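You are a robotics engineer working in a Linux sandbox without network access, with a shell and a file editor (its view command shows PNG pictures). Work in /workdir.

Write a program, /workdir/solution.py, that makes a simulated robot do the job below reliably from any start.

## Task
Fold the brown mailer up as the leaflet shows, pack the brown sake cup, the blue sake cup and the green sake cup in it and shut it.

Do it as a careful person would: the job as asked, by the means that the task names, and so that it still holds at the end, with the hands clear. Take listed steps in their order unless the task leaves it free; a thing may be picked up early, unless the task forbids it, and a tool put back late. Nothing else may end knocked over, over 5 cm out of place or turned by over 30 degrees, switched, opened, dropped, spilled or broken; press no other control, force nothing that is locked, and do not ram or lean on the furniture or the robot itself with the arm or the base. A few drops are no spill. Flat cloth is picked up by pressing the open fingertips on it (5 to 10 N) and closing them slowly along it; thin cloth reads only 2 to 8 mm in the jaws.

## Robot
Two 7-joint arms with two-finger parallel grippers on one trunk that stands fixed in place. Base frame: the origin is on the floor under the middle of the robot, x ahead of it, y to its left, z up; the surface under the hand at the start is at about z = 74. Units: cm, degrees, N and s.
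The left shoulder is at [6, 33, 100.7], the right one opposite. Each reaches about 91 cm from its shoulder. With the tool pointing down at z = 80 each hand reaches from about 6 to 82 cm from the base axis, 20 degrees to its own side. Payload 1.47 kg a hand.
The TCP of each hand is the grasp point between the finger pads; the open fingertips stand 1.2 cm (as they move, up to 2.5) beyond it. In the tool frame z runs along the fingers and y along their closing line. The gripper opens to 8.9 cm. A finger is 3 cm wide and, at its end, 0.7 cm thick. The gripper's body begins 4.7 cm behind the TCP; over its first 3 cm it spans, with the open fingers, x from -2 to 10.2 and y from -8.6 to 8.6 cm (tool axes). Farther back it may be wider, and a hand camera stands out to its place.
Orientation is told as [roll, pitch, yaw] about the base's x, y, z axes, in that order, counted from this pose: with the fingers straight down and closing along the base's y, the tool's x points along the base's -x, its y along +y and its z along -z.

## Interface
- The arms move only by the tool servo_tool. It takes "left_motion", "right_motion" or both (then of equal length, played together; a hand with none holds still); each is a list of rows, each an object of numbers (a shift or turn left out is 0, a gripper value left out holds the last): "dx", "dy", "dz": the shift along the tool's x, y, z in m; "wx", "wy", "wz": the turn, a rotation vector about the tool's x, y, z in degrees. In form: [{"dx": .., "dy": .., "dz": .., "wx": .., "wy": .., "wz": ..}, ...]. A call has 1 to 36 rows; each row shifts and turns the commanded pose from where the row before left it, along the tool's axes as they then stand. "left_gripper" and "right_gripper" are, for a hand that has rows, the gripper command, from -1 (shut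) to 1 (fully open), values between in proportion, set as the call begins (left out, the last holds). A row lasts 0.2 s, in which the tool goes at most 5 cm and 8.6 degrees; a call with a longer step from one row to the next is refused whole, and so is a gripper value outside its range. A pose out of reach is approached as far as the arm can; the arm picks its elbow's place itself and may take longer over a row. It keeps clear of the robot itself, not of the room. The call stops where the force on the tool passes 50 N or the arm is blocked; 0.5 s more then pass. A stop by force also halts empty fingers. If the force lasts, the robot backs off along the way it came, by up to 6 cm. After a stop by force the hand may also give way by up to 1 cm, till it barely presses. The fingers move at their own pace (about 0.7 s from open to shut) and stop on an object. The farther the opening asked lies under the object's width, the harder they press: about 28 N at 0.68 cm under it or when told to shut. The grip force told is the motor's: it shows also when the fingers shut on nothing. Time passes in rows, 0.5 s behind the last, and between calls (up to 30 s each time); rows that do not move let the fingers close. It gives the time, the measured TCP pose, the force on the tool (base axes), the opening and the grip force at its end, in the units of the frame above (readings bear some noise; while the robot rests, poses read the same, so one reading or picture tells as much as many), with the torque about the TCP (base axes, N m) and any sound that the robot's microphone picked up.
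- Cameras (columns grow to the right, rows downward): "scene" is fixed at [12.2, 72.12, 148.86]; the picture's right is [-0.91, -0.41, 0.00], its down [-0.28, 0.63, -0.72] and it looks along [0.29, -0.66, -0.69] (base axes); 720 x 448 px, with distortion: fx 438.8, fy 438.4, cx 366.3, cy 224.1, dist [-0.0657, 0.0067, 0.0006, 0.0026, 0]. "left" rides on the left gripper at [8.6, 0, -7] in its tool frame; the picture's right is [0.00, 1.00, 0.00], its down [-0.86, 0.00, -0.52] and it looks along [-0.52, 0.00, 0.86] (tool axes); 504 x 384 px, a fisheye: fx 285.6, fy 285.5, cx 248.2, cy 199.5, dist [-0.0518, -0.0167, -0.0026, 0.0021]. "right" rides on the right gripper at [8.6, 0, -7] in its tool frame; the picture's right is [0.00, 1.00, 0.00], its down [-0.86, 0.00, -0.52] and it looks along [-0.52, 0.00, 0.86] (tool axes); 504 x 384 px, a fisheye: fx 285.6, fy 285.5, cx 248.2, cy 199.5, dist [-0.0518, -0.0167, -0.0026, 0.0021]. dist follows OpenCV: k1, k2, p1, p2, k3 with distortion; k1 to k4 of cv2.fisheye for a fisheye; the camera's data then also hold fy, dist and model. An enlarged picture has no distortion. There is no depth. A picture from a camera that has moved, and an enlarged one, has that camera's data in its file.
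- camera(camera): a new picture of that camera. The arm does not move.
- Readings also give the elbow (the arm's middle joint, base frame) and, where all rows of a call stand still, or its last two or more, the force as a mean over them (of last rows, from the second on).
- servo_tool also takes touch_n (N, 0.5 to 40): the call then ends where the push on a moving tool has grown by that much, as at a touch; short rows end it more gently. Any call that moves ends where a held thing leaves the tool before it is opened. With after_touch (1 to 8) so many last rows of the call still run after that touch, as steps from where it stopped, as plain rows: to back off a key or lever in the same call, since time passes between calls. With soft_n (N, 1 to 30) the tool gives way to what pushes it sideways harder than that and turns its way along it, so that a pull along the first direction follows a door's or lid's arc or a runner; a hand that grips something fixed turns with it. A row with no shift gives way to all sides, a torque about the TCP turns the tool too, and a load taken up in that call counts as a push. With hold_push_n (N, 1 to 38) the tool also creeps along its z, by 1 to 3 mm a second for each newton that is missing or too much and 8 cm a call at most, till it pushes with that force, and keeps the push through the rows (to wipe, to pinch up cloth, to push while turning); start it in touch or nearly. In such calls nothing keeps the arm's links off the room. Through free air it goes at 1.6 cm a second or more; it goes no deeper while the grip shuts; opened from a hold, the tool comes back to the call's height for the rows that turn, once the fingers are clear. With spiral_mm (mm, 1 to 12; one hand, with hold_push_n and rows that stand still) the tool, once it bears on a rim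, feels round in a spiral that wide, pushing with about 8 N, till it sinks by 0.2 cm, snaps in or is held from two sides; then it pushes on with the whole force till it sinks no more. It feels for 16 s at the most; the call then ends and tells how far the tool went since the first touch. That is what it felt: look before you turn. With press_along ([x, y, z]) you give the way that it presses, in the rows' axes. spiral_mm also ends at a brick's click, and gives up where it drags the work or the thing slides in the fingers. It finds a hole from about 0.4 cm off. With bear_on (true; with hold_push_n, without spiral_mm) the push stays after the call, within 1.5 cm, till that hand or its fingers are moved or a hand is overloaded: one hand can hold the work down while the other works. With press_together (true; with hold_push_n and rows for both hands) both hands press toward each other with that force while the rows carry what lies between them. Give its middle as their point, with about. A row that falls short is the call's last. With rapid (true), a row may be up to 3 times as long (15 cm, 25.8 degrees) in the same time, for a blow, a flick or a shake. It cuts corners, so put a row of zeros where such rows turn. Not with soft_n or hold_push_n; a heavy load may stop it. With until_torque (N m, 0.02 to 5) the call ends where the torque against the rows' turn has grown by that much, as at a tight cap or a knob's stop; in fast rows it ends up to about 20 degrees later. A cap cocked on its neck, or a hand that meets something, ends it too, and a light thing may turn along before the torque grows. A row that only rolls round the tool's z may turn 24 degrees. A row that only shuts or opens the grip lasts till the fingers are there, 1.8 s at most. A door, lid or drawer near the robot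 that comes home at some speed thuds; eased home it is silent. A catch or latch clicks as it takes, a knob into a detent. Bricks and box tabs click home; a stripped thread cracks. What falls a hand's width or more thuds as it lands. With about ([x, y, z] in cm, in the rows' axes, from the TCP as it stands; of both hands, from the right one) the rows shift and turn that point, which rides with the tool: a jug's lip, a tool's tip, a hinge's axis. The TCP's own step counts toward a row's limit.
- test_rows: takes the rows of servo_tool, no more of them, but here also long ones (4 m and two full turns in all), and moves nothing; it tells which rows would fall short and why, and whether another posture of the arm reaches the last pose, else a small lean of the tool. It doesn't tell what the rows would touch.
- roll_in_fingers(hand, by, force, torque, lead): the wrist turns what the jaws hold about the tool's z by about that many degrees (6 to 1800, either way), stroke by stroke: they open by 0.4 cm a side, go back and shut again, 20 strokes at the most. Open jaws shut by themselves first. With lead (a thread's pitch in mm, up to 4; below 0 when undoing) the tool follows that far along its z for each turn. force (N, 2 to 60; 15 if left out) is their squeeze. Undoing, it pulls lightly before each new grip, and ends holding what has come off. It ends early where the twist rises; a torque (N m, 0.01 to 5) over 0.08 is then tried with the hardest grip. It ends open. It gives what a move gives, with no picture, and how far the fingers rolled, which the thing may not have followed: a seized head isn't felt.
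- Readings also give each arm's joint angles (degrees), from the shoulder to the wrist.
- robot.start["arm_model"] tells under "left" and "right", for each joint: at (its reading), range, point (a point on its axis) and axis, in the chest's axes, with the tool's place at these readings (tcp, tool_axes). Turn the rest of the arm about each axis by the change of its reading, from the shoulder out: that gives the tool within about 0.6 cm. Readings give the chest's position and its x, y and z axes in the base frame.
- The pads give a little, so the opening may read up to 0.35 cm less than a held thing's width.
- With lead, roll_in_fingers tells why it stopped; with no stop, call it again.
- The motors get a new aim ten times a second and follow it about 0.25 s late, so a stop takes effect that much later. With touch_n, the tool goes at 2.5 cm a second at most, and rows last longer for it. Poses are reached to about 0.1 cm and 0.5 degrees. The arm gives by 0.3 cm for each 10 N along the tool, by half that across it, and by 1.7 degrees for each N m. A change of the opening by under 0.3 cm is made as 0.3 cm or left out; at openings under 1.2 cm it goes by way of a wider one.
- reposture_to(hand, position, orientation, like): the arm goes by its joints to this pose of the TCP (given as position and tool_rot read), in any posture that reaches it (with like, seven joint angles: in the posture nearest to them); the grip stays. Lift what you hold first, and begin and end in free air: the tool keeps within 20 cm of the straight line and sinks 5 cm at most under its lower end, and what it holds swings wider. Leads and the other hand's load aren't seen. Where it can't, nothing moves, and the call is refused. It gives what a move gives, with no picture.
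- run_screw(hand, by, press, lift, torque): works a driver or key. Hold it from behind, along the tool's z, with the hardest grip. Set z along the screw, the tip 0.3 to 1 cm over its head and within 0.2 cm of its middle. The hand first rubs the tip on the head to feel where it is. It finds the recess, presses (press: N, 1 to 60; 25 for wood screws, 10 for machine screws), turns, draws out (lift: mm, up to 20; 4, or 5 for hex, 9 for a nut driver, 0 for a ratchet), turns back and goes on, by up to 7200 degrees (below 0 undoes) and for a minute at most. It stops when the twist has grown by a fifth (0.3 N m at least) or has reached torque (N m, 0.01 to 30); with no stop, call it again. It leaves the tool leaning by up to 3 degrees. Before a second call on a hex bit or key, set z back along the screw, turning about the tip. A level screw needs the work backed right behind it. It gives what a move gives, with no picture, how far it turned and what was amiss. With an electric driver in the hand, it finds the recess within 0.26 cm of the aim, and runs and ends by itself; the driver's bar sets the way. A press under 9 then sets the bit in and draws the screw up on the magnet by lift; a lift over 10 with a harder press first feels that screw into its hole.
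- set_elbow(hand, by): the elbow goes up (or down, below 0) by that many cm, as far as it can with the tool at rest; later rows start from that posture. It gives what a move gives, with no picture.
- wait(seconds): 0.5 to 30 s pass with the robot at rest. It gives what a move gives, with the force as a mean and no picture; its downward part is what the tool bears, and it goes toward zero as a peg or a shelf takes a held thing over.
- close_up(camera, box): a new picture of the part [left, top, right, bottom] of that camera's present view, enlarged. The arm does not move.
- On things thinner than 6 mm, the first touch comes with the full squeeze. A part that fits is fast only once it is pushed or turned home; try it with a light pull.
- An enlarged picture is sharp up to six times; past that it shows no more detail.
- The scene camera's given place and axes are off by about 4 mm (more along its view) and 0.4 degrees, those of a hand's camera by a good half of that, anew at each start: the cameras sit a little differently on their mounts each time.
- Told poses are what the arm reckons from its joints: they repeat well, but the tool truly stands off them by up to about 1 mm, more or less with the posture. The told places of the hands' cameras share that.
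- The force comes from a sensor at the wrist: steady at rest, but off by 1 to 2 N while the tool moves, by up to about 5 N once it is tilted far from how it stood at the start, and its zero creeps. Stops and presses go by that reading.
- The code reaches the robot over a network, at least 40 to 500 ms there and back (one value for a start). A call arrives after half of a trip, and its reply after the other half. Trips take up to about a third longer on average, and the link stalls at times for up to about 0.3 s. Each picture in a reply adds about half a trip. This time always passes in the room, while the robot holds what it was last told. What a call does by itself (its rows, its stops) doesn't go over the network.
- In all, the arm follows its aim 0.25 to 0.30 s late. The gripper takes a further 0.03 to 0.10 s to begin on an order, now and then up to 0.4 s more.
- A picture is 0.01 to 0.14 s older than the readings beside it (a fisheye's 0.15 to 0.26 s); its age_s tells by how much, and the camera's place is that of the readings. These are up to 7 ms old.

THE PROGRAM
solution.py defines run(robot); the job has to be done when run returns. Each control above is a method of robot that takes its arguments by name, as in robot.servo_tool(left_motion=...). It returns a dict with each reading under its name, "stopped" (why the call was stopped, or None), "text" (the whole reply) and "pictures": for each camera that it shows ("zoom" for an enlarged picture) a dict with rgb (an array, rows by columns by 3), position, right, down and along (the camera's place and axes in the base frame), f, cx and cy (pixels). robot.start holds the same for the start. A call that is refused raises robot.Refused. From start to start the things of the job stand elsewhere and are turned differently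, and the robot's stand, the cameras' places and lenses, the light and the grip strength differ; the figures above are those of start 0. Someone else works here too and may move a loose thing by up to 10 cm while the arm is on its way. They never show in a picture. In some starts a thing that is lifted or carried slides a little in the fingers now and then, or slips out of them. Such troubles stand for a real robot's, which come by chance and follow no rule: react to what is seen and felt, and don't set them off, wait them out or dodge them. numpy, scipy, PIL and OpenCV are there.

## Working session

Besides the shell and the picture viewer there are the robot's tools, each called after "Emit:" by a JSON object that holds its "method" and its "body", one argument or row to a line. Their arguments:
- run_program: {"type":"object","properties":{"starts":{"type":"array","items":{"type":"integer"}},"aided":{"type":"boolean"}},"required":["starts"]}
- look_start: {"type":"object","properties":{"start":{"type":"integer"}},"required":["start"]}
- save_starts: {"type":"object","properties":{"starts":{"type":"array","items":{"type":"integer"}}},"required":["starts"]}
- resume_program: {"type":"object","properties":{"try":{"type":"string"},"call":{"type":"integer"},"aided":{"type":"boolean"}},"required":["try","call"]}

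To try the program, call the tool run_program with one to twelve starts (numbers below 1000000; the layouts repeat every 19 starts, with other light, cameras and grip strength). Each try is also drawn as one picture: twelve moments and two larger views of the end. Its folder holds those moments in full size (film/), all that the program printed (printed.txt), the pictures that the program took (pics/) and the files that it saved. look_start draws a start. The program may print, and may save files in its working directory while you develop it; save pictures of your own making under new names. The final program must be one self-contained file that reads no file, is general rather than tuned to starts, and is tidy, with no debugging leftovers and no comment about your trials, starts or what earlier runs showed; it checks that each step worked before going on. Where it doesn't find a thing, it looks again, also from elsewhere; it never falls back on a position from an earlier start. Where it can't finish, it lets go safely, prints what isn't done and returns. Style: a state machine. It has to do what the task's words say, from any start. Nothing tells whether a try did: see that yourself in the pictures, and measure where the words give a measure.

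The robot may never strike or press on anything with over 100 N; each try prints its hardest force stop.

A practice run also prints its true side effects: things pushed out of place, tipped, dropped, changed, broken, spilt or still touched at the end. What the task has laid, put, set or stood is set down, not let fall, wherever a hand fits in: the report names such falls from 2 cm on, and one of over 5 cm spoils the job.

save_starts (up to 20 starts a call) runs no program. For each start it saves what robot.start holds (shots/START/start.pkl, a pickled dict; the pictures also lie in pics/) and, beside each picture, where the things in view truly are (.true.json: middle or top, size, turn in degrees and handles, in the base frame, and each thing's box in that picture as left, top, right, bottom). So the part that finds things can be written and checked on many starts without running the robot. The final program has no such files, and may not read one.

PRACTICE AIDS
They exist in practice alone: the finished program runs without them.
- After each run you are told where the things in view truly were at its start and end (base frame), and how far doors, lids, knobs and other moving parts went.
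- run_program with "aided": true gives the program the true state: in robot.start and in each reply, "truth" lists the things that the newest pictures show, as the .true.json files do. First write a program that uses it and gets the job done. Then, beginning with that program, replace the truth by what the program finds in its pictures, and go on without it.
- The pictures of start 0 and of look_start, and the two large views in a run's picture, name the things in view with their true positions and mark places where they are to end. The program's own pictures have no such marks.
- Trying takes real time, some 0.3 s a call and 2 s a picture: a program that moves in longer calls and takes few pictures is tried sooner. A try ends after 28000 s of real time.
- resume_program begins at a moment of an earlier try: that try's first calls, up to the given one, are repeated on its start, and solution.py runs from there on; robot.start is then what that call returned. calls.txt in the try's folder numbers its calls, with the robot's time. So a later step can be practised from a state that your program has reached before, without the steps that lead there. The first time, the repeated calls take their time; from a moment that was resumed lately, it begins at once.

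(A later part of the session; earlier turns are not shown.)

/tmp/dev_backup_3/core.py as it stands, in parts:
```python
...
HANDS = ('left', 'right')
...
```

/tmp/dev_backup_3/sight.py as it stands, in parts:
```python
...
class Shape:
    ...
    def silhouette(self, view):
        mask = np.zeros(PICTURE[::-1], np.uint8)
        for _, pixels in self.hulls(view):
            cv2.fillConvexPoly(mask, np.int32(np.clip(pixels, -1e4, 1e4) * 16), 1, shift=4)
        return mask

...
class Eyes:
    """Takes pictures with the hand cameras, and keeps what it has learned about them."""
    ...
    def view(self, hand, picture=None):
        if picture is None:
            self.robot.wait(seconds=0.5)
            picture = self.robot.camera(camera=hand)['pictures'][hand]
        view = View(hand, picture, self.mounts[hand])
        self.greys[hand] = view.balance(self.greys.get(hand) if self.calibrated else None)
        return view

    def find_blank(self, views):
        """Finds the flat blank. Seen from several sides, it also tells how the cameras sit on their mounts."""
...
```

```bash
cd /workdir; python3 dev/final.py; cat dev/model.py dev/sight.py
```

```text
once only: []
long: []
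1191 lines


# The mailer, in its own frame: u toward the lid, v to the left, from the middle of its base.
CARD, HALF = 0.28, 0.14
BASE_U, BASE_V = 5.15, 9.83
WALL, LID, FLAP = 6.3, 9.95, 5.7
FLAP_U = BASE_U + WALL + LID
HIGH = 27.0                            # TCP height that clears the standing lid
MIDDLE = (42, 14)                      # of the table's part that both hands work on
STIFFNESS = vec(14, 14, 30)            # of an arm, N/cm

Edge = namedtuple('Edge', 'hinge out length')
Panel = namedtuple('Panel', 'parent hinge axis outline')
Cup = namedtuple('Cup', 'name width place')
CUPS = (Cup('brown', 4.4, (1.9, -4.2)), Cup('blue', 4.0, (2.0, 4.3)), Cup('green', 3.6, (-1.4, 0.3)))
CUP_YAWS = (-45, -70, -20, -95, 0)     # ways to turn the hand that takes a cup, the handiest first
CUP_HEIGHT, GLAZE, SLEEVE = 3.8, (2.35, 3.75), 0.17    # the glaze shows between these heights, above a paper sleeve


def rectangle(u0, u1, v0, v1):
    return [(u0, v0), (u1, v0), (u1, v1), (u0, v1)]


def blank():
    """The panels of the flat blank, each with its crease; parents come first."""
    flap = [(21.41, 8.25), (24.9, 8.25), (26.45, 7.6), (27.1, 6.05)]
    ear = vec((5.45, 9.5), (11.25, 9.5), (11.15, 11.8), (9.6, 14.25), (5.85, 14.25), (5.45, 13.85))
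    wing = vec((11.75, 8.7), (20.8, 8.7), (18.9, 14.1), (15.95, 14.1), (14.36, 13.0), (12.96, 11.7), (11.96, 10.2))
    inner = vec((-4.9, 16.83), (4.9, 16.83), (4.65, 22.95), (-4.65, 22.95))
    panels = {
        'base': Panel(None, (0, 0), (0, 0), rectangle(-BASE_U, BASE_U, -BASE_V, BASE_V)),
        'front wall': Panel('base', (-BASE_U, 0), (0, 1), rectangle(-11.45, -BASE_U, -9.5, 9.5)),
        'back wall': Panel('base', (BASE_U, 0), (0, -1), rectangle(BASE_U, 11.45, -9.5, 9.5)),
        'lid': Panel('back wall', (11.45, 0), (0, -1), rectangle(11.45, FLAP_U, -8.7, 8.7)),
        'flap': Panel('lid', (FLAP_U, 0), (0, -1), flap + [(u, -v) for u, v in flap[::-1]])}
    for hand, s in SIDE.items():
        panels.update({
            f'{hand} front ear': Panel('front wall', (0, s * 9.5), (s, 0), ear * (-1, s)),
            f'{hand} back ear': Panel('back wall', (0, s * 9.5), (s, 0), ear * (1, s)),
            f'{hand} wing': Panel('lid', (0, s * 8.7), (s, 0), wing * (1, s)),
            f'{hand} outer wall': Panel('base', (0, s * BASE_V), (s, 0), rectangle(-5.3, 5.3, s * BASE_V, s * 16.14)),
            f'{hand} wall top': Panel(f'{hand} outer wall', (0, s * 16.14), (s, 0),
                                      rectangle(-4.95, 4.95, s * 16.14, s * 16.83)),
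            f'{hand} inner wall': Panel(f'{hand} wall top', (0, s * 16.83), (s, 0), inner * (1, s))})
    return panels


PANELS = blank()
CREASES = list(PANELS)[1:]


FOCAL, PICTURE = 400.0, (960, 680)     # of the straightened pictures, in pixels
MOUNT_ERROR = vec(0.25, 0.25, 0.25, 0.25, 0.25, 0.25)   # of a hand camera, in cm and degrees


class View:
    """A hand camera's picture, straightened, and how far each pixel is from the edge of what is card-coloured."""

    def __init__(self, hand, picture, mount):
        self.hand, self.mount = hand, mount
        self.place = vec(*picture['position'])
        self.axes = vec(*(picture[name] for name in ('right', 'down', 'along'))).T
        lens = vec((picture['f'], 0, picture['cx']), (0, picture['fy'], picture['cy']), (0, 0, 1))
        straight = vec((FOCAL, 0, PICTURE[0] / 2), (0, FOCAL, PICTURE[1] / 2), (0, 0, 1))
        bend = vec(*picture['dist'])
        maps = cv2.fisheye.initUndistortRectifyMap(lens, bend, np.eye(3), straight, PICTURE, cv2.CV_32F)
        smooth = cv2.GaussianBlur(np.float32(picture['rgb']), (0, 0), 0.7)
        self.log = np.log(cv2.remap(smooth, *maps, cv2.INTER_LINEAR) + 6)
        self.valid = cv2.remap(np.ones(smooth.shape[:2], np.uint8), *maps, cv2.INTER_NEAREST)
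        self.card = self.distance = self.tint = None

    def balance(self, grey=None):
        """Takes colours relative to the table's, which is measured if it is not given."""
        tint = self.log - self.log[..., 1:2]
        if grey is None:
            spots = self.project(np.mgrid[24:62, -14:48, TABLE:TABLE + 1].reshape(3, -1).T)
            lit = spots[self.at(self.log[..., 1], spots) > np.log(50)]
            tints = np.stack([self.at(tint[..., k], lit) for k in range(3)], axis=1)
            warmth = tints[:, 0] - tints[:, 2]
            grey = np.median(tints[warmth < np.percentile(warmth, 15) + 0.15], axis=0)
        self.tint = tint - grey
        self.card = np.uint8(self.tint[..., 0] - self.tint[..., 2] > 0.2)
        inside, outside = (cv2.distanceTransform(mask, cv2.DIST_L2, 5) for mask in (self.card, 1 - self.card))
        self.distance = cv2.GaussianBlur(outside - inside + self.card - 0.5, (0, 0), 0.8)
        return grey

    def project(self, points, mount=None):
        mount = self.mount if mount is None else mount
        local = ((points - self.place) @ self.axes - mount[:3]) @ turn(*mount[3:])
        return FOCAL * local[..., :2] / np.maximum(local[..., 2:], 0.5) + vec(*PICTURE) / 2

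    @staticmethod
    def at(image, pixels, order=1, outside=0.0):
        return map_coordinates(image, [pixels[..., 1], pixels[..., 0]], order=order, cval=outside)


class Shape:
    """The mailer's place and crease angles as one vector: x, y, yaw, creases."""

    def __init__(self, values):
        self.values = vec(*values)
        self.fit = 0.0                 # the share of its outline that was found in the pictures
        self.frame = Frame(*self.values[:3])
        self.folds = dict(zip(CREASES, self.values[3:]))
        swings = Rot.from_rotvec([vec(*PANELS[name].axis, 0) * self.folds[name] for name in CREASES], degrees=True)
        poses = {'base': (self.frame.origin, self.frame.axes)}
        for name, swing in zip(CREASES, swings.as_matrix()):
            (origin, axes), hinge = poses[PANELS[name].parent], vec(*PANELS[name].hinge, HALF)
            poses[name] = origin + axes @ (hinge - swing @ hinge), axes @ swing
        self.origins, self.axes = (np.array(part) for part in zip(*poses.values()))

    def changed(self, angles):
        return Shape([*self.values[:3], *{**self.folds, **angles}.values()])

    def points(self, panels, spots):
        """Where these spots of the flat blank, on these panels, have got to."""
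        return self.origins[panels] + np.einsum('nij,nj->ni', self.axes[panels], spots)

    def hulls(self, view):
        """For each panel, the corners that make its outline in the picture, and their pixels."""
        for slab, origin, axes in zip(SLABS, self.origins, self.axes):
            pixels = np.float32(view.project(origin + slab @ axes.T))
            order = cv2.convexHull(pixels, returnPoints=False)[:, 0]
            yield slab[order], pixels[order]

    def silhouette(self, view):
        mask = np.zeros(PICTURE[::-1], np.uint8)
        for _, pixels in self.hulls(view):
            cv2.fillConvexPoly(mask, np.int32(np.clip(pixels, -1e4, 1e4) * 16), 1, shift=4)
        return mask

    def overlap(self, views):
        """Card-coloured pixels that the shape covers, less the others that it covers."""
        masks = [self.silhouette(view) for view in views]
        return sum(2 * cv2.countNonZero(mask & view.card) - cv2.countNonZero(mask & view.valid)
                   for view, mask in zip(views, masks))

    def outline(self, view):
        """Panels and spots along the edge of the silhouette."""
        mask, panels, spots = self.silhouette(view), [], []
        for panel, (corners, pixels) in enumerate(self.hulls(view)):
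            for k in range(len(corners)):
                run = pixels[k] - pixels[k - 1]
                count = int(np.linalg.norm(corners[k] - corners[k - 1]) / 0.5)
                shares = (np.arange(count) + 0.5)[:, None] / max(count, 1)
                along = corners[k - 1] + shares * (corners[k] - corners[k - 1])
                beside = view.project(self.points([panel] * count, along)) + 2 * vec(run[1], -run[0]) / np.hypot(*run)
                free = (view.at(mask, beside, 0) == 0) & (view.at(view.valid, beside, 0) == 1)
                panels += [panel] * free.sum()
                spots += list(along[free])
        return np.array(panels, int), np.reshape(spots, (-1, 3))


SLABS = [vec(*[(u, v, z) for u, v in panel.outline for z in (0, CARD)]) for panel in PANELS.values()]


def search(shape, views, reach=15, swing=60):
    """The place, near this one, at which the corners of all panels fall best on card colour."""
    corners = shape.frame.local(np.vstack([origin + slab[::2] @ axes.T
                                           for slab, origin, axes in zip(SLABS, shape.origins, shape.axes)]))
    shifts = np.mgrid[-reach:reach + 1, -reach:reach + 1, :1].reshape(3, -1).T
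    best = []
    for yaw in shape.frame.yaw + sweep(-swing, swing, 4):
        points = shape.frame.origin + shifts[:, None] + corners @ turn(0, 0, yaw).T
        cost = sum(np.clip(view.at(view.distance, view.project(points), 0, 8), -2, 25).mean(axis=1) for view in views)
        best.append((cost.min(), *shape.values[:2] + shifts[cost.argmin(), :2], yaw))
    return Shape([*min(best)[1:], *shape.values[3:]])


def scan(shape, views, creases, usual):
    """Tries each crease through its range. The usual angle stands unless another one is clearly better."""
    for name in creases:
        angles = [usual[name], shape.folds[name], *sweep(0, 100, 4)]
        gains = [shape.changed({name: a}).overlap(views) + 250 * (a == usual[name]) - abs(a - usual[name])
                 for a in angles]
        shape = shape.changed({name: angles[np.argmax(gains)]})
    return shape


def refine(shape, views, calibrate=False):
    """Moves the outline onto the edges of the card colour. Returns the shape and the cameras' mounting errors."""
    count = len(shape.values)
    first = np.concatenate([shape.values, [0.0], np.zeros(12 * calibrate)])
    slack = np.concatenate([[20, 20, 40], [3.0] * len(CREASES), [0.5], np.tile(MOUNT_ERROR, 2 * calibrate) / 2])
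    values = first

    def mounts(values):
        return dict(zip(HANDS, values[count + 1:].reshape(-1, 6)))

    def misses(values):
        shape, mount = Shape(values[:count]), mounts(values)
        return np.concatenate([view.at(view.distance, view.project(shape.points(*outline), mount.get(view.hand)))
                               for view, outline in zip(views, outlines)]) + values[count]

    def costs(values, scale):
        miss = misses(values) / scale
        return np.concatenate([np.sign(miss) * scale * np.sqrt(np.log1p(miss ** 2)), (values - first) / slack])

    def slopes(values, scale):
        return approx_fprime(values, costs, 0.01, scale)

    for scale in (6.0, 2.0, 1.0):
        outlines = [Shape(values[:count]).outline(view) for view in views]
        values = least_squares(costs, values, slopes, args=(scale,), max_nfev=10).x
    shape = Shape(values[:count])
    shape.fit = np.mean(np.abs(misses(values)) < 2.0) if all(len(panels) > 20 for panels, _ in outlines) else 0.0
    return shape, mounts(values)


def recognise(before, expected, views):
    """The mailer's shape after a step that should have brought some creases to the expected angles."""
    best = None
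    for guess, creases in ((before.changed(expected), expected), (before, expected), (before, CREASES * 2)):
        placed = refine(search(guess, views), views)[0].changed(guess.folds)
        refined = refine(scan(placed, views, creases, guess.folds), views)[0]
        shape, fit = scan(refined, views, expected, guess.folds), refined.fit
        if best is None or shape.overlap(views) > best.overlap(views) + 500:
            best, best.fit = shape, fit
        if best.fit > 0.85:
            break
    return best


def glaze(view, cup):
    """The pixels that have this cup's colour."""
    red, blue = view.tint[..., 0], view.tint[..., 2]
    return view.valid & {'green': (red + blue < -0.14) & (red < 0),
                         'blue': (blue - red > 0.22) & (red < -0.03),
                         'brown': (red + 0.6 * blue > 0.11) & (blue < 0.02)}[cup.name]


def spot_cup(cup, view, floor, frame, reach):
    """The place, within reach of the frame's origin, where a cup's mouth shows its colour best, and that share."""
    grid = frame.point(np.moveaxis(np.mgrid[-reach[0]:reach[0]:0.2, -reach[1]:reach[1]:0.2, :1], 0, -1)[:, :, 0])
    colour = view.at(np.float32(glaze(view, cup)), view.project(grid + (0, 0, floor + CUP_HEIGHT)))
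    disc = np.float32(np.hypot(*np.mgrid[-12:13, -12:13]) * 0.2 < cup.width / 2)
    shares = cv2.filter2D(colour, -1, disc / disc.sum(), borderType=cv2.BORDER_CONSTANT)
    return vec(*grid.reshape(-1, 3)[shares.argmax(), :2], floor), shares.max()


def cups_in(box, views):
    """The cups that stand in the mailer, with their places."""
    for cup in CUPS:
        place, share = max((spot_cup(cup, view, CARD, box, (4.5, 8)) for view in views), key=lambda spot: spot[1])
        if share > 0.7:
            yield cup, place


def fit_cup(cup, views, place):
    """Fits the glazed upper half of an upright cup to the views. Returns x, y and the height of its foot,
    which only several views can tell, and the agreement in the worst view."""
    colours = [glaze(view, cup) for view in views]
    body = vec(*[(*heading(a) * (cup.width / 2 - SLEEVE), TABLE + z) for a in range(0, 360, 12) for z in GLAZE])

    def covered(place):
        """In each view, the pixels that the cup would cover and those of them that have its colour."""
        for view, colour in zip(views, colours):
            mask = np.zeros_like(colour)
            pixels = np.int32(np.clip(view.project(body + place), -1e4, 1e4) * 16)
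            cv2.fillConvexPoly(mask, cv2.convexHull(pixels), 1, shift=4)
            yield cv2.countNonZero(mask) + 1, cv2.countNonZero(mask & colour)

    steps = np.mgrid[-1:2, -1:2, -1:2].reshape(3, -1).T * (1, 1, len(views) > 1)
    areas = vec(*covered(place))[:, 0]
    for size in (0.6, 0.4, 0.3, 0.2, 0.15, 0.1, 0.05):
        place = max(place + size * steps, key=lambda place: np.sum(vec(*covered(place)) @ (-1, 2) / areas))
    return place, min(coloured / area for area, coloured in covered(place))


class Eyes:
    """Takes pictures with the hand cameras, and keeps what it has learned about them."""

    def __init__(self, robot):
        self.robot = robot
        self.mounts = dict.fromkeys(HANDS, np.zeros(6))
        self.greys = {}
        self.calibrated = False

    def view(self, hand, picture=None):
        if picture is None:
            self.robot.wait(seconds=0.5)
            picture = self.robot.camera(camera=hand)['pictures'][hand]
        view = View(hand, picture, self.mounts[hand])
        self.greys[hand] = view.balance(self.greys.get(hand) if self.calibrated else None)
        return view

    def find_blank(self, views):
        """Finds the flat blank. Seen from several sides, it also tells how the cameras sit on their mounts."""
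        flat = dict.fromkeys(CREASES, 0.0)
        found = refine(search(Shape([*MIDDLE, 0, *flat.values()]), views, 22, 92), views)[0].changed(flat)
        greys = dict(self.greys)
        earlier = [self.view(hand, self.robot.start['pictures'][hand]) for hand in HANDS]
        self.greys = greys
        for chosen in (views + earlier, views):
            shape, mounts = refine(found, chosen, calibrate=True)
            if shape.fit > 0.8:
                self.mounts, self.calibrated = mounts, True
                break
        return shape
```

```bash
cd /workdir && cp solution.py tmp/final_055.py
```

```text
(no output)
```

Emit:
{"method": "run_program", "body": {
  "starts": [5004,6012,7020,8029,9037,10049]
}}

```text
start 5004: the program ran to its end; ended at 1299 s after 549 calls; force stops 0; side effects: none; picture: runs/055_start5004/film.png
truly, at the start (base frame, cm): brown mailer middle [35.8, 18.7, 74.1], turned -114.0 degrees; sake cup middle [44.8, -20.2, 76.8], turned -90.0 degrees; brown mailer inside top [36.2, 18.5, 74.3], turned -114.0 degrees; sake cup middle [36.3, -20.2, 76.8], turned -90.0 degrees; sake cup middle [27.8, -20.2, 76.8], turned -90.0 degrees; brown mailer back wall middle [43.4, 15.3, 74.1], turned to -0.0 degrees (shut 90.0, open 0.0); brown mailer lid middle [50.8, 11.9, 74.1], turned to -0.0 degrees (shut 90.0, open 0.0); brown mailer right back ear middle [38.4, 4.6, 74.1], turned to 0.0 degrees (shut 90.0, open 0.0); brown mailer right lid wing middle [46.3, 1.9, 74.1], turned to 0.0 degrees (shut 90.0, open 0.0); brown mailer left back ear middle [48.1, 26.0, 74.1], turned to 0.0 degrees (shut 90.0, open 0.0); brown mailer left lid wing middle [55.3, 22.0, 74.1], turned to 0.0 degrees (shut 90.0, open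 0.0); brown mailer tuck flap middle [57.9, 8.7, 74.1], turned to -0.0 degrees (shut 90.0, open 0.0); brown mailer right outer wall middle [30.5, 6.8, 74.1], turned to -0.0 degrees (shut 90.0, open 0.0); brown mailer left outer wall middle [41.2, 30.5, 74.1], turned to -0.0 degrees (shut 90.0, open 0.0); order board middle [36.3, -20.2, 74.4], turned -90.0 degrees; brown mailer front wall middle [28.3, 22.1, 74.1], turned to 0.0 degrees (shut 90.0, open 0.0)
truly, at the end (base frame, cm): brown mailer left wall top middle [42.0, 16.5, 80.4], turned to 94.1 degrees (shut 90.0, open 0.0); brown mailer right wall top middle [41.9, -2.6, 80.4], turned to 94.0 degrees (shut 90.0, open 0.0); brown mailer left lid wing middle [42.1, 15.5, 77.9], turned to 94.3 degrees (shut 90.0, open 0.0); brown mailer right lid wing middle [42.1, -1.5, 77.9], turned to 96.9 degrees (shut 90.0, open 0.0); brown mailer left outer wall middle [42.0, 16.8, 77.3], turned to 89.6 degrees (shut 90.0, open 0.0); brown mailer right outer wall middle [41.9, -2.9, 77.3], turned to 89.6 degrees (shut 90.0, open 0.0); brown mailer left inner wall middle [42.0, 16.1, 77.3], turned to 85.3 degrees (shut 90.0, open 0.0); brown mailer right inner wall middle [41.9, -2.2, 77.3], turned to 85.3 degrees (shut 90.0, open 0.0); brown mailer lid middle [42.0, 6.9, 80.2], turned to 91.3 degrees (shut 90.0, open 0.0); brown mailer front wall middle [36.8, 7.0, 77.3], turned to 89.2 degrees (shut 90.0, open 0.0); order board middle [36.3, -20.2, 74.4], turned -90.0 degrees; brown mailer back wall middle [47.0, 6.9, 77.3], turned to 91.2 degrees (shut 90.0, open 0.0); mailer leaflet middle [76.8, 15.8, 87.3], turned -83.0 degrees
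truly, parts that move: brown mailer back wall turns from 90 (shut) to 0 (open) degrees: -0 at the start, -0 to 137.5 on the way, 91.2 at the end; brown mailer lid turns from 90 (shut) to 0 (open) degrees: -0 at the start, -2.4 to 91.5 on the way, 91.3 at the end; brown mailer right back ear turns from 90 (shut) to 0 (open) degrees: 0 at the start, -4.2 to 135 on the way, 89.5 at the end; brown mailer right lid wing turns from 90 (shut) to 0 (open) degrees: 0 at the start, 0 to 168.2 on the way, 96.9 at the end; brown mailer left back ear turns from 90 (shut) to 0 (open) degrees: 0 at the start, -4.2 to 134.2 on the way, 89.5 at the end; brown mailer left lid wing turns from 90 (shut) to 0 (open) degrees: 0 at the start, -0.5 to 163.7 on the way, 94.3 at the end; brown mailer tuck flap turns from 90 (shut) to 0 (open) degrees: -0 at the start, -0 to 139.6 on the way, 88.3 at the end; brown mailer right outer wall turns from 90 (shut) to 0 (open) degrees: -0 at the start, -0.4 to 90.4 on the way, 89.6 at the end

start 6012: the program ran to its end; ended at 50 s after 27 calls; force stops 0; side effects: none; picture: runs/055_start6012/film.png
truly, at the start (base frame, cm): brown mailer middle [39.8, 15.3, 74.1], turned -75.0 degrees; sake cup middle [45.9, -20.6, 76.8], turned -86.0 degrees; brown mailer inside top [40.2, 15.4, 74.3], turned -75.0 degrees; sake cup middle [37.4, -21.3, 76.8], turned -86.0 degrees; sake cup middle [28.9, -21.9, 76.8], turned -86.0 degrees; brown mailer back wall middle [47.8, 17.4, 74.1], turned to -0.0 degrees (shut 90.0, open 0.0); brown mailer lid middle [55.7, 19.5, 74.1], turned to -0.0 degrees (shut 90.0, open 0.0); brown mailer left back ear middle [44.7, 28.8, 74.1], turned to 0.0 degrees (shut 90.0, open 0.0); brown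 mailer left lid wing middle [52.9, 30.2, 74.1], turned to 0.0 degrees (shut 90.0, open 0.0); brown mailer tuck flap middle [63.2, 21.5, 74.1], turned to -0.0 degrees (shut 90.0, open 0.0); brown mailer left outer wall middle [36.5, 27.9, 74.1], turned to -0.0 degrees (shut 90.0, open 0.0); brown mailer right back ear middle [50.7, 6.0, 74.1], turned to 0.0 degrees (shut 90.0, open 0.0); brown mailer right lid wing middle [58.5, 8.9, 74.1], turned to 0.0 degrees (shut 90.0, open 0.0); brown mailer left wall top middle [35.6, 31.2, 74.1], turned to -0.0 degrees (shut 90.0, open 0.0); brown mailer front wall middle [31.8, 13.2, 74.1], turned to 0.0 degrees (shut 90.0, open 0.0); brown mailer right outer wall middle [43.1, 2.7, 74.1], turned to -0.0 degrees (shut 90.0, open 0.0)
truly, at the end (base frame, cm): brown mailer middle [39.8, 15.3, 74.1], turned -75.0 degrees; sake cup middle [45.9, -20.6, 76.8], turned -86.0 degrees; brown mailer inside top [40.2, 15.4, 74.3], turned -75.0 degrees; sake cup middle [37.4, -21.3, 76.8], turned -86.0 degrees; sake cup middle [28.9, -21.9, 76.8], turned -86.0 degrees; brown mailer left inner wall middle [34.7, 34.5, 74.1], turned to -0.0 degrees (shut 90.0, open 0.0); brown mailer left wall top middle [35.6, 31.2, 74.1], turned to -0.0 degrees (shut 90.0, open 0.0); brown mailer left outer wall middle [36.5, 27.9, 74.1], turned to -0.0 degrees (shut 90.0, open 0.0); brown mailer right front ear middle [34.9, 1.9, 74.1], turned to -0.0 degrees (shut 90.0, open 0.0); brown mailer right inner wall middle [44.9, -3.9, 74.1], turned to -0.0 degrees (shut 90.0, open 0.0); brown mailer right wall top middle [44.0, -0.6, 74.1], turned to -0.0 degrees (shut 90.0, open 0.0); brown mailer left back ear middle [44.7, 28.8, 74.1], turned to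 0.0 degrees (shut 90.0, open 0.0); brown mailer right outer wall middle [43.1, 2.7, 74.1], turned to -0.0 degrees (shut 90.0, open 0.0); brown mailer left front ear middle [28.9, 24.6, 74.1], turned to -0.0 degrees (shut 90.0, open 0.0); order board middle [37.4, -21.3, 74.4], turned -86.0 degrees; brown mailer left lid wing middle [52.9, 30.2, 74.1], turned to 0.0 degrees (shut 90.0, open 0.0)
truly, parts that move: brown mailer back wall turns from 90 (shut) to 0 (open) degrees: -0 at the start, -0 to -0 on the way, -0 at the end; brown mailer lid turns from 90 (shut) to 0 (open) degrees: -0 at the start, -0 to -0 on the way, -0 at the end; brown mailer left back ear turns from 90 (shut) to 0 (open) degrees: 0 at the start, 0 to 0 on the way, 0 at the end; brown mailer left lid wing turns from 90 (shut) to 0 (open) degrees: 0 at the start, 0 to 0 on the way, 0 at the end; brown mailer tuck flap turns from 90 (shut) to 0 (open) degrees: -0 at the start, -0 to -0 on the way, -0 at the end; brown mailer left outer wall turns from 90 (shut) to 0 (open) degrees: -0 at the start, -0 to -0 on the way, -0 at the end; brown mailer right back ear turns from 90 (shut) to 0 (open) degrees: 0 at the start, 0 to 0 on the way, 0 at the end; brown mailer right lid wing turns from 90 (shut) to 0 (open) degrees: 0 at the start, 0 to 0 on the way, 0 at the end
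Stopped: the mailer is not to be seen.
Not done: fold up the front wall; lift the tuck flap; fold up the back wall; fold in the left ears; fold in the right ears; raise the right outer wall; lock the right inner wall; raise the left outer wall; lock the left inner wall; pack the brown cup; pack the blue cup; pack the green cup; fold the tuck flap; fold the right wing; fold the left wing; shut the lid

start 7020: the program ran to its end; ended at 1303 s after 538 calls; force stops 0; side effects: none; picture: runs/055_start7020/film.png
truly, at the start (base frame, cm): brown mailer middle [35.7, 16.9, 74.1], turned -109.0 degrees; sake cup middle [44.0, -20.8, 76.8], turned -95.0 degrees; brown mailer inside top [36.1, 16.8, 74.3], turned -109.0 degrees; sake cup middle [35.5, -20.1, 76.8], turned -95.0 degrees; sake cup middle [27.1, -19.4, 76.8], turned -95.0 degrees; order board middle [35.5, -20.1, 74.4], turned -95.0 degrees; brown mailer back wall middle [43.6, 14.1, 74.1], turned to -0.0 degrees (shut 90.0, open 0.0); brown mailer lid middle [51.3, 11.5, 74.1], turned to -0.0 degrees (shut 90.0, open 0.0); brown mailer right lid wing middle [47.6, 1.1, 74.1], turned to 0.0 degrees (shut 90.0, open 0.0); brown mailer left back ear middle [47.3, 25.3, 74.1], turned to 0.0 degrees (shut 90.0, open 0.0); brown mailer right back ear middle [39.6, 3.1, 74.1], turned to 0.0 degrees (shut 90.0, open 0.0); brown mailer left lid wing middle [54.9, 21.8, 74.1], turned to 0.0 degrees (shut 90.0, open 0.0); brown mailer left outer wall middle [40.0, 29.2, 74.1], turned to -0.0 degrees (shut 90.0, open 0.0); brown mailer tuck flap middle [58.6, 8.9, 74.1], turned to -0.0 degrees (shut 90.0, open 0.0); brown mailer right outer wall middle [31.4, 4.6, 74.1], turned to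 -0.0 degrees (shut 90.0, open 0.0); brown mailer right inner wall middle [29.2, -1.9, 74.1], turned to -0.0 degrees (shut 90.0, open 0.0)
truly, at the end (base frame, cm): brown mailer right wall top middle [41.8, -2.5, 80.4], turned to 94.0 degrees (shut 90.0, open 0.0); brown mailer left wall top middle [42.0, 16.5, 80.4], turned to 94.0 degrees (shut 90.0, open 0.0); brown mailer right lid wing middle [42.0, -1.5, 77.9], turned to 94.5 degrees (shut 90.0, open 0.0); brown mailer left lid wing middle [42.1, 15.5, 77.9], turned to 94.9 degrees (shut 90.0, open 0.0); brown mailer right outer wall middle [41.8, -2.9, 77.3], turned to 89.6 degrees (shut 90.0, open 0.0); brown mailer left outer wall middle [42.0, 16.9, 77.3], turned to 89.6 degrees (shut 90.0, open 0.0); brown mailer right inner wall middle [41.8, -2.1, 77.3], turned to 85.3 degrees (shut 90.0, open 0.0); brown mailer left inner wall middle [42.0, 16.1, 77.3], turned to 85.3 degrees (shut 90.0, open 0.0); brown mailer lid middle [41.9, 7.0, 80.2], turned to 91.4 degrees (shut 90.0, open 0.0); brown mailer front wall middle [36.7, 7.1, 77.3], turned to 89.2 degrees (shut 90.0, open 0.0); order board middle [35.5, -20.1, 74.4], turned -95.0 degrees; brown mailer back wall middle [47.0, 7.0, 77.3], turned to 91.2 degrees (shut 90.0, open 0.0); mailer leaflet middle [77.4, 15.3, 87.3], turned -89.0 degrees
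truly, parts that move: brown mailer back wall turns from 90 (shut) to 0 (open) degrees: -0 at the start, -0 to 137.5 on the way, 91.2 at the end; brown mailer lid turns from 90 (shut) to 0 (open) degrees: -0 at the start, -2.4 to 91.5 on the way, 91.4 at the end; brown mailer right lid wing turns from 90 (shut) to 0 (open) degrees: 0 at the start, 0 to 165.3 on the way, 94.5 at the end; brown mailer left back ear turns from 90 (shut) to 0 (open) degrees: 0 at the start, -4.2 to 134.9 on the way, 89.5 at the end; brown mailer right back ear turns from 90 (shut) to 0 (open) degrees: 0 at the start, -4.2 to 134.8 on the way, 89.5 at the end; brown mailer left lid wing turns from 90 (shut) to 0 (open) degrees: 0 at the start, -0.5 to 164.3 on the way, 94.9 at the end; brown mailer left outer wall turns from 90 (shut) to 0 (open) degrees: -0 at the start, -0 to 90.4 on the way, 89.6 at the end; brown mailer tuck flap turns from 90 (shut) to 0 (open) degrees: -0 at the start, -0 to 138.5 on the way, 88.2 at the end

start 8029: the program ran to its end; ended at 285 s after 116 calls; force stops 1, the hardest at 50 N; side effects: none; picture: runs/055_start8029/film.png
truly, at the start (base frame, cm): brown mailer middle [36.8, 14.9, 74.1], turned -99.0 degrees; sake cup middle [45.9, -21.1, 76.8], turned -87.0 degrees; brown mailer inside top [37.2, 14.8, 74.3], turned -99.0 degrees; sake cup middle [37.4, -21.6, 76.8], turned -87.0 degrees; sake cup middle [29.0, -22.1, 76.8], turned -87.0 degrees; brown mailer back wall middle [45.1, 13.7, 74.1], turned to -0.0 degrees (shut 90.0, open 0.0); brown mailer lid middle [53.1, 12.5, 74.1], turned to -0.0 degrees (shut 90.0, open 0.0); brown mailer right back ear middle [43.2, 2.1, 74.1], turned to 0.0 degrees (shut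 90.0, open 0.0); order board middle [37.4, -21.6, 74.4], turned -87.0 degrees; brown mailer left back ear middle [46.6, 25.3, 74.1], turned to 0.0 degrees (shut 90.0, open 0.0); brown mailer right lid wing middle [51.4, 1.6, 74.1], turned to 0.0 degrees (shut 90.0, open 0.0); brown mailer left lid wing middle [54.7, 23.3, 74.1], turned to 0.0 degrees (shut 90.0, open 0.0); brown mailer right outer wall middle [34.9, 2.0, 74.1], turned to -0.0 degrees (shut 90.0, open 0.0); brown mailer left outer wall middle [38.8, 27.7, 74.1], turned to -0.0 degrees (shut 90.0, open 0.0); brown mailer front wall middle [28.6, 16.1, 74.1], turned to 0.0 degrees (shut 90.0, open 0.0); brown mailer tuck flap middle [60.8, 11.3, 74.1], turned to -0.0 degrees (shut 90.0, open 0.0)
truly, at the end (base frame, cm): brown mailer middle [36.1, 14.9, 74.2], turned -90.0 degrees; sake cup middle [45.9, -21.1, 76.8], turned -87.0 degrees; brown mailer inside top [36.5, 14.9, 74.3], turned -90.0 degrees; sake cup middle [37.4, -21.6, 76.8], turned -87.0 degrees; sake cup middle [29.0, -22.1, 76.8], turned -87.0 degrees; mailer leaflet middle [78.2, 17.6, 87.3], turned -101.0 degrees; brown mailer tuck flap middle [59.9, 15.1, 75.6], turned to 30.7 degrees (shut 90.0, open 0.0); brown mailer lid middle [52.6, 15.0, 74.2], turned to 0.0 degrees (shut 90.0, open 0.0); brown mailer right lid wing middle [52.6, 4.0, 74.2], turned to 0.1 degrees (shut 90.0, open 0.0); brown mailer left lid wing middle [52.5, 26.0, 74.2], turned to 0.1 degrees (shut 90.0, open 0.0); brown mailer right front ear middle [30.6, 3.1, 77.1], turned to -1.3 degrees (shut 90.0, open 0.0); brown mailer back wall middle [44.4, 15.0, 74.2], turned to -0.0 degrees (shut 90.0, open 0.0); brown mailer right back ear middle [44.4, 3.2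, 74.2], turned to 0.1 degrees (shut 90.0, open 0.0); brown mailer right wall top middle [36.2, -1.6, 74.2], turned to -0.3 degrees (shut 90.0, open 0.0); brown mailer right outer wall middle [36.2, 1.9, 74.2], turned to 0.0 degrees (shut 90.0, open 0.0); brown mailer right inner wall middle [36.3, -5.0, 74.2], turned to 0.3 degrees (shut 90.0, open 0.0)
truly, parts that move: brown mailer back wall turns from 90 (shut) to 0 (open) degrees: -0 at the start, -0 to -0 on the way, -0 at the end; brown mailer lid turns from 90 (shut) to 0 (open) degrees: -0 at the start, -0 to 0.1 on the way, 0 at the end; brown mailer right back ear turns from 90 (shut) to 0 (open) degrees: 0 at the start, 0 to 0.1 on the way, 0.1 at the end; brown mailer left back ear turns from 90 (shut) to 0 (open) degrees: 0 at the start, 0 to 0 on the way, 0 at the end; brown mailer right lid wing turns from 90 (shut) to 0 (open) degrees: 0 at the start, 0 to 0.1 on the way, 0.1 at the end; brown mailer left lid wing turns from 90 (shut) to 0 (open) degrees: 0 at the start, 0 to 0.1 on the way, 0.1 at the end; brown mailer right outer wall turns from 90 (shut) to 0 (open) degrees: -0 at the start, -0 to -0 on the way, 0 at the end; brown mailer left outer wall turns from 90 (shut) to 0 (open) degrees: -0 at the start, -0 to -0 on the way, 0 at the end
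Trouble with "fold up the back wall": the arm was stopped: stopped in row 17 (left hand): the force on the tool passed its limit at 50 N (the readings are from after the stop); the commanded pose is now the measured one.
Trouble in getting clear: the left hand does not reach its place.
Trouble in getting clear: the left hand does not reach its place.
Trouble in getting clear: the left hand does not reach its place.
Trouble in getting clear: the left hand does not reach its place.
Trouble in getting clear: the left hand does not reach its place.
Stopped: the hands do not get clear.
Not done: fold up the back wall; fold in the left ears; fold in the right ears; raise the right outer wall; lock the right inner wall; raise the left outer wall; lock the left inner wall; pack the brown cup; pack the blue cup; pack the green cup; fold the tuck flap; fold the right wing; fold the left wing; shut the lid

start 9037: the program ran to its end; ended at 1415 s after 524 calls; force stops 0; side effects: none; picture: runs/055_start9037/film.png
truly, at the start (base frame, cm): brown mailer middle [34.0, 19.1, 74.1], turned -83.0 degrees; sake cup middle [44.9, -20.4, 76.8], turned -83.0 degrees; brown mailer inside top [34.4, 19.1, 74.3], turned -83.0 degrees; sake cup middle [36.5, -21.4, 76.8], turned -83.0 degrees; sake cup middle [28.1, -22.4, 76.8], turned -83.0 degrees; order board middle [36.5, -21.4, 74.4], turned -83.0 degrees; brown mailer back wall middle [42.3, 20.1, 74.1], turned to -0.0 degrees (shut 90.0, open 0.0); brown mailer right inner wall middle [36.5, -0.7, 74.1], turned to -0.0 degrees (shut 90.0, open 0.0); brown mailer lid middle [50.3, 21.1, 74.1], turned to -0.0 degrees (shut 90.0, open 0.0); brown mailer right back ear middle [43.6, 8.4, 74.1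], turned to 0.0 degrees (shut 90.0, open 0.0); brown mailer right lid wing middle [51.7, 10.1, 74.1], turned to 0.0 degrees (shut 90.0, open 0.0); brown mailer right wall top middle [36.0, 2.7, 74.1], turned to -0.0 degrees (shut 90.0, open 0.0); brown mailer left back ear middle [40.7, 31.7, 74.1], turned to 0.0 degrees (shut 90.0, open 0.0); brown mailer right outer wall middle [35.6, 6.2, 74.1], turned to -0.0 degrees (shut 90.0, open 0.0); brown mailer left lid wing middle [49.0, 32.0, 74.1], turned to 0.0 degrees (shut 90.0, open 0.0); brown mailer tuck flap middle [58.1, 22.0, 74.1], turned to -0.0 degrees (shut 90.0, open 0.0)
truly, at the end (base frame, cm): brown mailer left wall top middle [41.5, 16.6, 80.4], turned to 94.1 degrees (shut 90.0, open 0.0); brown mailer right wall top middle [41.7, -2.5, 80.4], turned to 94.0 degrees (shut 90.0, open 0.0); brown mailer left lid wing middle [41.7, 15.5, 77.9], turned to 96.2 degrees (shut 90.0, open 0.0); brown mailer right lid wing middle [41.8, -1.4, 77.9], turned to 95.9 degrees (shut 90.0, open 0.0); brown mailer left outer wall middle [41.5, 16.9, 77.3], turned to 89.6 degrees (shut 90.0, open 0.0); brown mailer right outer wall middle [41.7, -2.8, 77.3], turned to 89.6 degrees (shut 90.0, open 0.0); brown mailer left inner wall middle [41.5, 16.2, 77.3], turned to 85.2 degrees (shut 90.0, open 0.0); brown mailer right inner wall middle [41.7, -2.1, 77.3], turned to 85.4 degrees (shut 90.0, open 0.0); brown mailer lid middle [41.6, 7.1, 80.2], turned to 91.3 degrees (shut 90.0, open 0.0); brown mailer front wall middle [36.4, 7.0, 77.3], turned to 89.2 degrees (shut 90.0, open 0.0); brown mailer back wall middle [46.7, 7.1, 77.3], turned to 91.2 degrees (shut 90.0, open 0.0); order board middle [36.5, -21.4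, 74.4], turned -83.0 degrees; mailer leaflet middle [76.6, 17.3, 87.3], turned -76.0 degrees
truly, parts that move: brown mailer back wall turns from 90 (shut) to 0 (open) degrees: -0 at the start, -0 to 138.5 on the way, 91.2 at the end; brown mailer right inner wall turns from 90 (shut) to 0 (open) degrees: -0 at the start, -0 to 101.3 on the way, 85.4 at the end; brown mailer lid turns from 90 (shut) to 0 (open) degrees: -0 at the start, -2.7 to 91.5 on the way, 91.3 at the end; brown mailer right back ear turns from 90 (shut) to 0 (open) degrees: 0 at the start, -5.8 to 136 on the way, 89.4 at the end; brown mailer right lid wing turns from 90 (shut) to 0 (open) degrees: 0 at the start, 0 to 164 on the way, 95.9 at the end; brown mailer right wall top turns from 90 (shut) to 0 (open) degrees: -0 at the start, -0.4 to 94.2 on the way, 94 at the end; brown mailer left back ear turns from 90 (shut) to 0 (open) degrees: 0 at the start, -5.8 to 136 on the way, 89.5 at the end; brown mailer right outer wall turns from 90 (shut) to 0 (open) degrees: -0 at the start, -0.2 to 93.3 on the way, 89.6 at the end

start 10049: the program ran to its end; ended at 1317 s after 551 calls; force stops 0; side effects: none; picture: runs/055_start10049/film.png
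truly, at the start (base frame, cm): brown mailer middle [36.1, 17.2, 74.1], turned -76.0 degrees; sake cup middle [46.6, -20.6, 76.8], turned -87.0 degrees; brown mailer inside top [36.4, 17.3, 74.3], turned -76.0 degrees; sake cup middle [38.1, -21.1, 76.8], turned -87.0 degrees; sake cup middle [29.6, -21.6, 76.8], turned -87.0 degrees; order board middle [38.1, -21.1, 74.4], turned -87.0 degrees; brown mailer back wall middle [44.1, 19.2, 74.1], turned to -0.0 degrees (shut 90.0, open 0.0); brown mailer lid middle [52.0, 21.2, 74.1], turned to -0.0 degrees (shut 90.0, open 0.0); brown mailer left back ear middle [41.1, 30.6, 74.1], turned to 0.0 degrees (shut 90.0, open 0.0); brown mailer right back ear middle [46.8, 7.8, 74.1], turned to 0.0 degrees (shut 90.0, open 0.0); brown mailer right inner wall middle [40.9, -2.1, 74.1], turned to -0.0 degrees (shut 90.0, open 0.0); brown mailer left outer wall middle [32.9, 29.8, 74.1], turned to -0.0 degrees (shut 90.0, open 0.0); brown mailer left lid wing middle [49.3, 31.8, 74.1], turned to 0.0 degrees (shut 90.0, open 0.0); brown mailer front wall middle [28.0, 15.2, 74.1], turned to 0.0 degrees (shut 90.0, open 0.0); brown mailer right outer wall middle [39.2, 4.6, 74.1], turned to -0.0 degrees (shut 90.0, open 0.0); brown mailer right lid wing middle [54.7, 10.5, 74.1], turned to 0.0 degrees (shut 90.0, open 0.0)
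truly, at the end (base frame, cm): brown mailer left wall top middle [41.4, 16.7, 80.4], turned to 94.2 degrees (shut 90.0, open 0.0); brown mailer right wall top middle [41.5, -2.4, 80.4], turned to 93.8 degrees (shut 90.0, open 0.0); brown mailer left lid wing middle [41.6, 15.6, 77.9], turned to 95.1 degrees (shut 90.0, open 0.0); brown mailer right lid wing middle [41.6, -1.4, 77.9], turned to 94.7 degrees (shut 90.0, open 0.0); brown mailer left outer wall middle [41.4, 17.0, 77.3], turned to 89.6 degrees (shut 90.0, open 0.0); brown mailer right outer wall middle [41.5, -2.7, 77.3], turned to 89.6 degrees (shut 90.0, open 0.0); brown mailer left inner wall middle [41.4, 16.3, 77.3], turned to 85.1 degrees (shut 90.0, open 0.0); brown mailer right inner wall middle [41.5, -2.0, 77.3], turned to 85.5 degrees (shut 90.0, open 0.0); brown mailer lid middle [41.5, 7.1, 80.2], turned to 91.4 degrees (shut 90.0, open 0.0); brown mailer front wall middle [36.3, 7.1, 77.3], turned to 89.2 degrees (shut 90.0, open 0.0); brown mailer back wall middle [46.5, 7.2, 77.3], turned to 91.2 degrees (shut 90.0, open 0.0); order board middle [38.1, -21.1, 74.4], turned -87.0 degrees
truly, parts that move: brown mailer back wall turns from 90 (shut) to 0 (open) degrees: -0 at the start, -0 to 138.4 on the way, 91.2 at the end; brown mailer lid turns from 90 (shut) to 0 (open) degrees: -0 at the start, -2.3 to 91.5 on the way, 91.4 at the end; brown mailer left back ear turns from 90 (shut) to 0 (open) degrees: 0 at the start, -5.6 to 136.5 on the way, 89.5 at the end; brown mailer right back ear turns from 90 (shut) to 0 (open) degrees: 0 at the start, -5.6 to 134.3 on the way, 89.4 at the end; brown mailer right inner wall turns from 90 (shut) to 0 (open) degrees: -0 at the start, -0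 to 110.2 on the way, 85.5 at the end; brown mailer left outer wall turns from 90 (shut) to 0 (open) degrees: -0 at the start, -0 to 90.4 on the way, 89.6 at the end; brown mailer left lid wing turns from 90 (shut) to 0 (open) degrees: 0 at the start, -0.6 to 164.7 on the way, 95.1 at the end; brown mailer front wall turns from 90 (shut) to 0 (open) degrees: 0 at the start, 0 to 139 on the way, 89.2 at the end
```

```bash
cd /workdir; ls runs/055_start6012/pics runs/055_start8029/film; tail -22 runs/055_start8029/calls.txt; cat dev/offline.py dev/data.py
```

```text
runs/055_start6012/pics:
000_left.json
000_left.png
000_right.json
000_right.png
000_scene.json
000_scene.png
010_left.json
010_left.png
012_right.json
012_right.png
021_left.json
021_left.png
023_right.json
023_right.png
032_left.json
032_left.png
034_right.json
034_right.png

runs/055_start8029/film:
00_0s.png
01_20s.png
02_36s.png
03_53s.png
04_70s.png
05_90s.png
06_103s.png
07_143s.png
08_185s.png
09_218s.png
10_247s.png
11_285s.png
95 253.9 s servo_tool
96 255.0 s wait
97 255.2 s camera
98 256.4 s wait
99 256.6 s camera
100 260.5 s servo_tool
101 261.4 s servo_tool
102 263.9 s servo_tool
103 265.4 s servo_tool
104 266.2 s servo_tool
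105 267.1 s servo_tool
106 268.0 s servo_tool
107 272.8 s servo_tool
108 274.3 s servo_tool
109 275.8 s servo_tool
110 277.3 s servo_tool
111 280.2 s servo_tool
112 281.1 s reposture_to
113 282.5 s servo_tool
114 283.6 s servo_tool
115 284.5 s servo_tool
116 285.4 s servo_tool
# feeds the saved pictures of a run through the surveys again (dev only): python3 dev/offline.py runs/xxx
import sys,glob,os,pickle,types; sys.path.insert(0,'/workdir/dev'); import data
exec(''.join(open(f'/workdir/dev/{n}.py').read() for n in ('core','model','sight','steps','job','aid')))
d=sys.argv[1]; J=sorted([j for j in glob.glob(d+'/pics/*.json') if 'true' not in j and 'scene' not in j],key=lambda j:int(os.path.basename(j).split('_')[0]))
P=[(int(os.path.basename(j).split('_')[0]),j.split('_')[-1][:-5],data.cam(j)) for j in J]
E=Eyes(types.SimpleNamespace(start={'pictures':{h:p for n,h,p in P[:2]}})); pairs=[(a,b) for a,b in zip(P[2:],P[3:]) if a[1]=='left' and b[1]=='right']
S=list(Job.__new__(Job).plan()); shape=None; out={}; shown={}; k=0
for a,b in pairs:
    V=[E.view(h,p) for n,h,p in (a,b)]
    if shape is None: shape=E.find_blank(V)
    else:
        st=S[k]; slid=np.linalg.norm(shape.values[:2]-st.place)>1.5 or abs(shape.values[2])>5
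        prior=Shape([*st.place,0,*shape.values[3:]]) if slid else shape
        shape=recognise(prior,{} if slid else st.usual,V); k+=not slid and (len(sys.argv)<3 or k<int(sys.argv[2]))
    N={c:v for c,v in shape.folds.items() if abs(v-shown.get(c,0))>4}; shown.update(N)
    print(b[0],np.round(shape.values[:3],2),'q%.2f'%shape.fit,' '.join('%s=%.0f'%(short(c),v) for c,v in N.items()))
    out[b[0]]=dict(box=shape.values[:3],folds=shape.folds,mounts=E.mounts,greys=E.greys,state=k)
pickle.dump(out,open(d+'/offline.pkl','wb'))
# offline access to saved looks (dev only)
import pickle,glob,json,os,numpy as np,cv2
def cam(js):
    c=json.load(open(js)); c={k:(np.array(v,float) if isinstance(v,list) else v) for k,v in c.items()}
    c['rgb']=cv2.imread(js[:-5]+'.png')[:,:,::-1].copy(); c['file']=js[:-5]+'.png'; return c
def looks(d):
    L=pickle.load(open(d+'/looks.pkl','rb')); J=sorted([j for j in glob.glob(d+'/pics/*.json') if 'true' not in j],key=lambda j:int(os.path.basename(j).split('_')[0])); k=0
    for l in L:
        l['pics']={}; l['all']=[]
        for name,pos in l['at']:
            for i in range(k,len(J)):
                if J[i].endswith(name+'.json') and np.linalg.norm(np.array(json.load(open(J[i]))['position'])-pos)<.02:
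                    l['pics'][name]=cam(J[i]); l['all'].append((name,l['pics'][name])); k=i+1; break
    return L
```

View /workdir/runs/055_start8029/film.png

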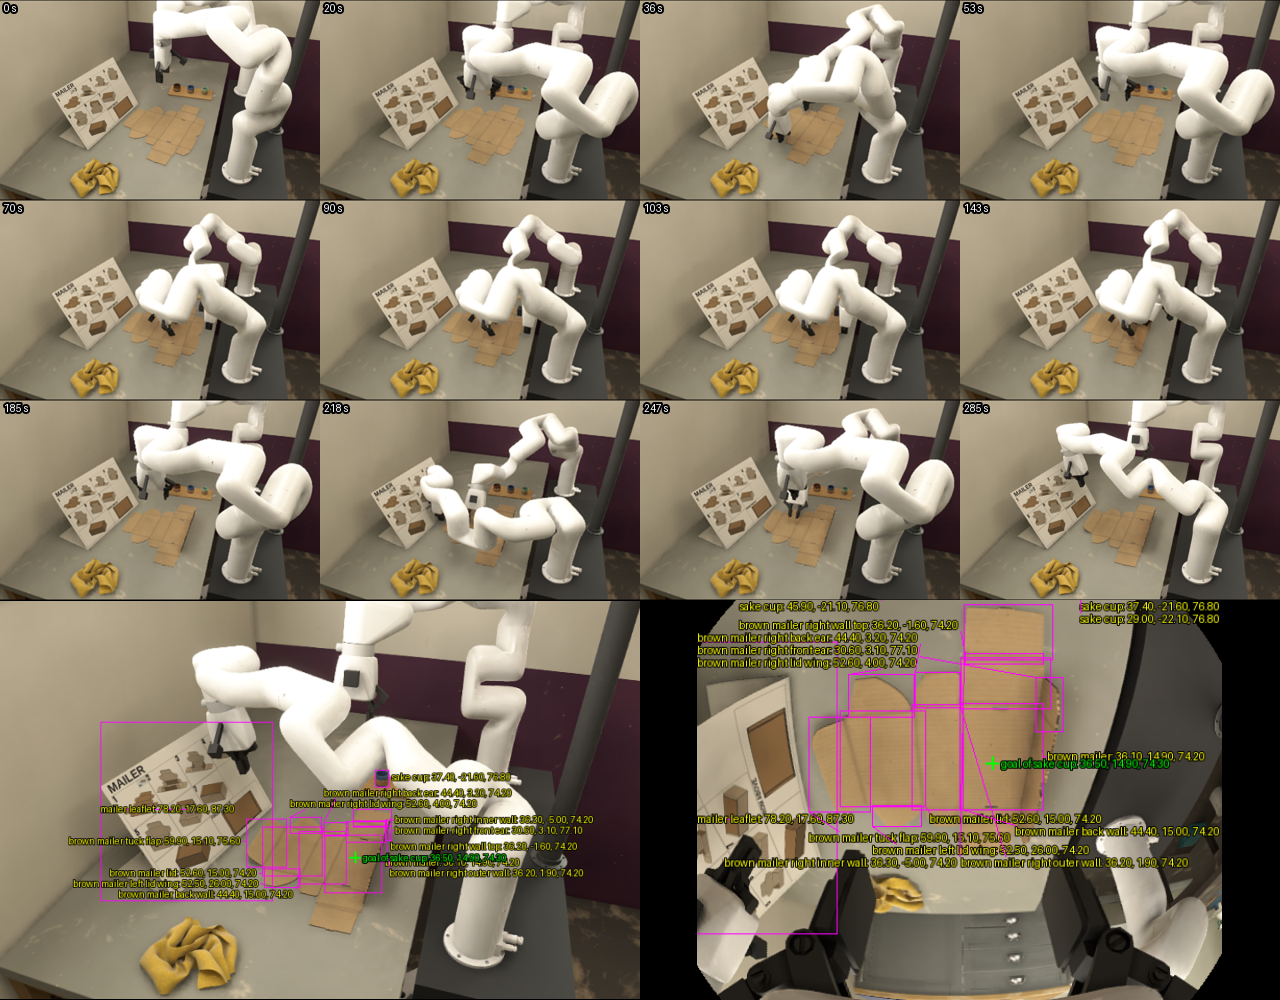

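```bash
cd /workdir && python3 dev/offline.py runs/055_start8029; cat > tmp/m.py <<'E'
import sys,glob; sys.path.insert(0,'/workdir/dev'); import data,types
exec(''.join(open(f'/workdir/dev/{n}.py').read() for n in ('core','model','sight')))
d='runs/055_start6012/pics/'
E=Eyes(types.SimpleNamespace(start={'pictures':{h:data.cam(d+'000_%s.json'%h) for h in HANDS}}))
rows=[]
for a,b in (('010','012'),('021','023'),('032','034')):
    V=[E.view(h,data.cam(d+'%s_%s.json'%(n,h))) for n,h in ((a,'left'),(b,'right'))]
    s=E.find_blank(V); print(np.round(s.values[:3],1),s.fit,E.greys)
    row=[]
    for v in V:
        im=np.uint8(np.clip(np.exp(v.log)-6,0,255))[:,:,::-1].copy(); m=cv2.cvtColor(v.card*200,cv2.COLOR_GRAY2BGR)
        c,_=cv2.findContours(s.silhouette(v),cv2.RETR_EXTERNAL,cv2.CHAIN_APPROX_NONE); cv2.drawContours(m,c,-1,(0,0,255),2)
        row+= [cv2.resize(x,(400,283)) for x in (im,m)]
    rows.append(np.hstack(row))
cv2.imwrite('tmp/m6012.png',np.vstack(rows[:2]))
E
python3 tmp/m.py
```

```text
12 [36.76 14.79 -8.58] q0.96 
31 [36.02 15.   -1.11] q0.98 
86 [36.08 15.01 -0.6 ] q0.97 f=84
126 [36.04 14.79  0.37] q0.97 flap=30
[40.  15.9 14.7] 0.747588424437299 {'left': array([ 0.00954191,  0.        , -0.0961183 ], dtype=float32), 'right': array([ 4.3702075e-05,  0.0000000e+00, -7.0694285e-03], dtype=float32)}
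[40.  15.9 14.8] 0.7681388012618297 {'left': array([ 0.00846219,  0.        , -0.09729239], dtype=float32), 'right': array([ 0.00064095,  0.        , -0.05013394], dtype=float32)}
[40.  15.9 14.8] 0.7837837837837838 {'left': array([ 0.01001097,  0.        , -0.09619526], dtype=float32), 'right': array([ 3.6593538e-05,  0.0000000e+00, -1.2182834e-02], dtype=float32)}
```

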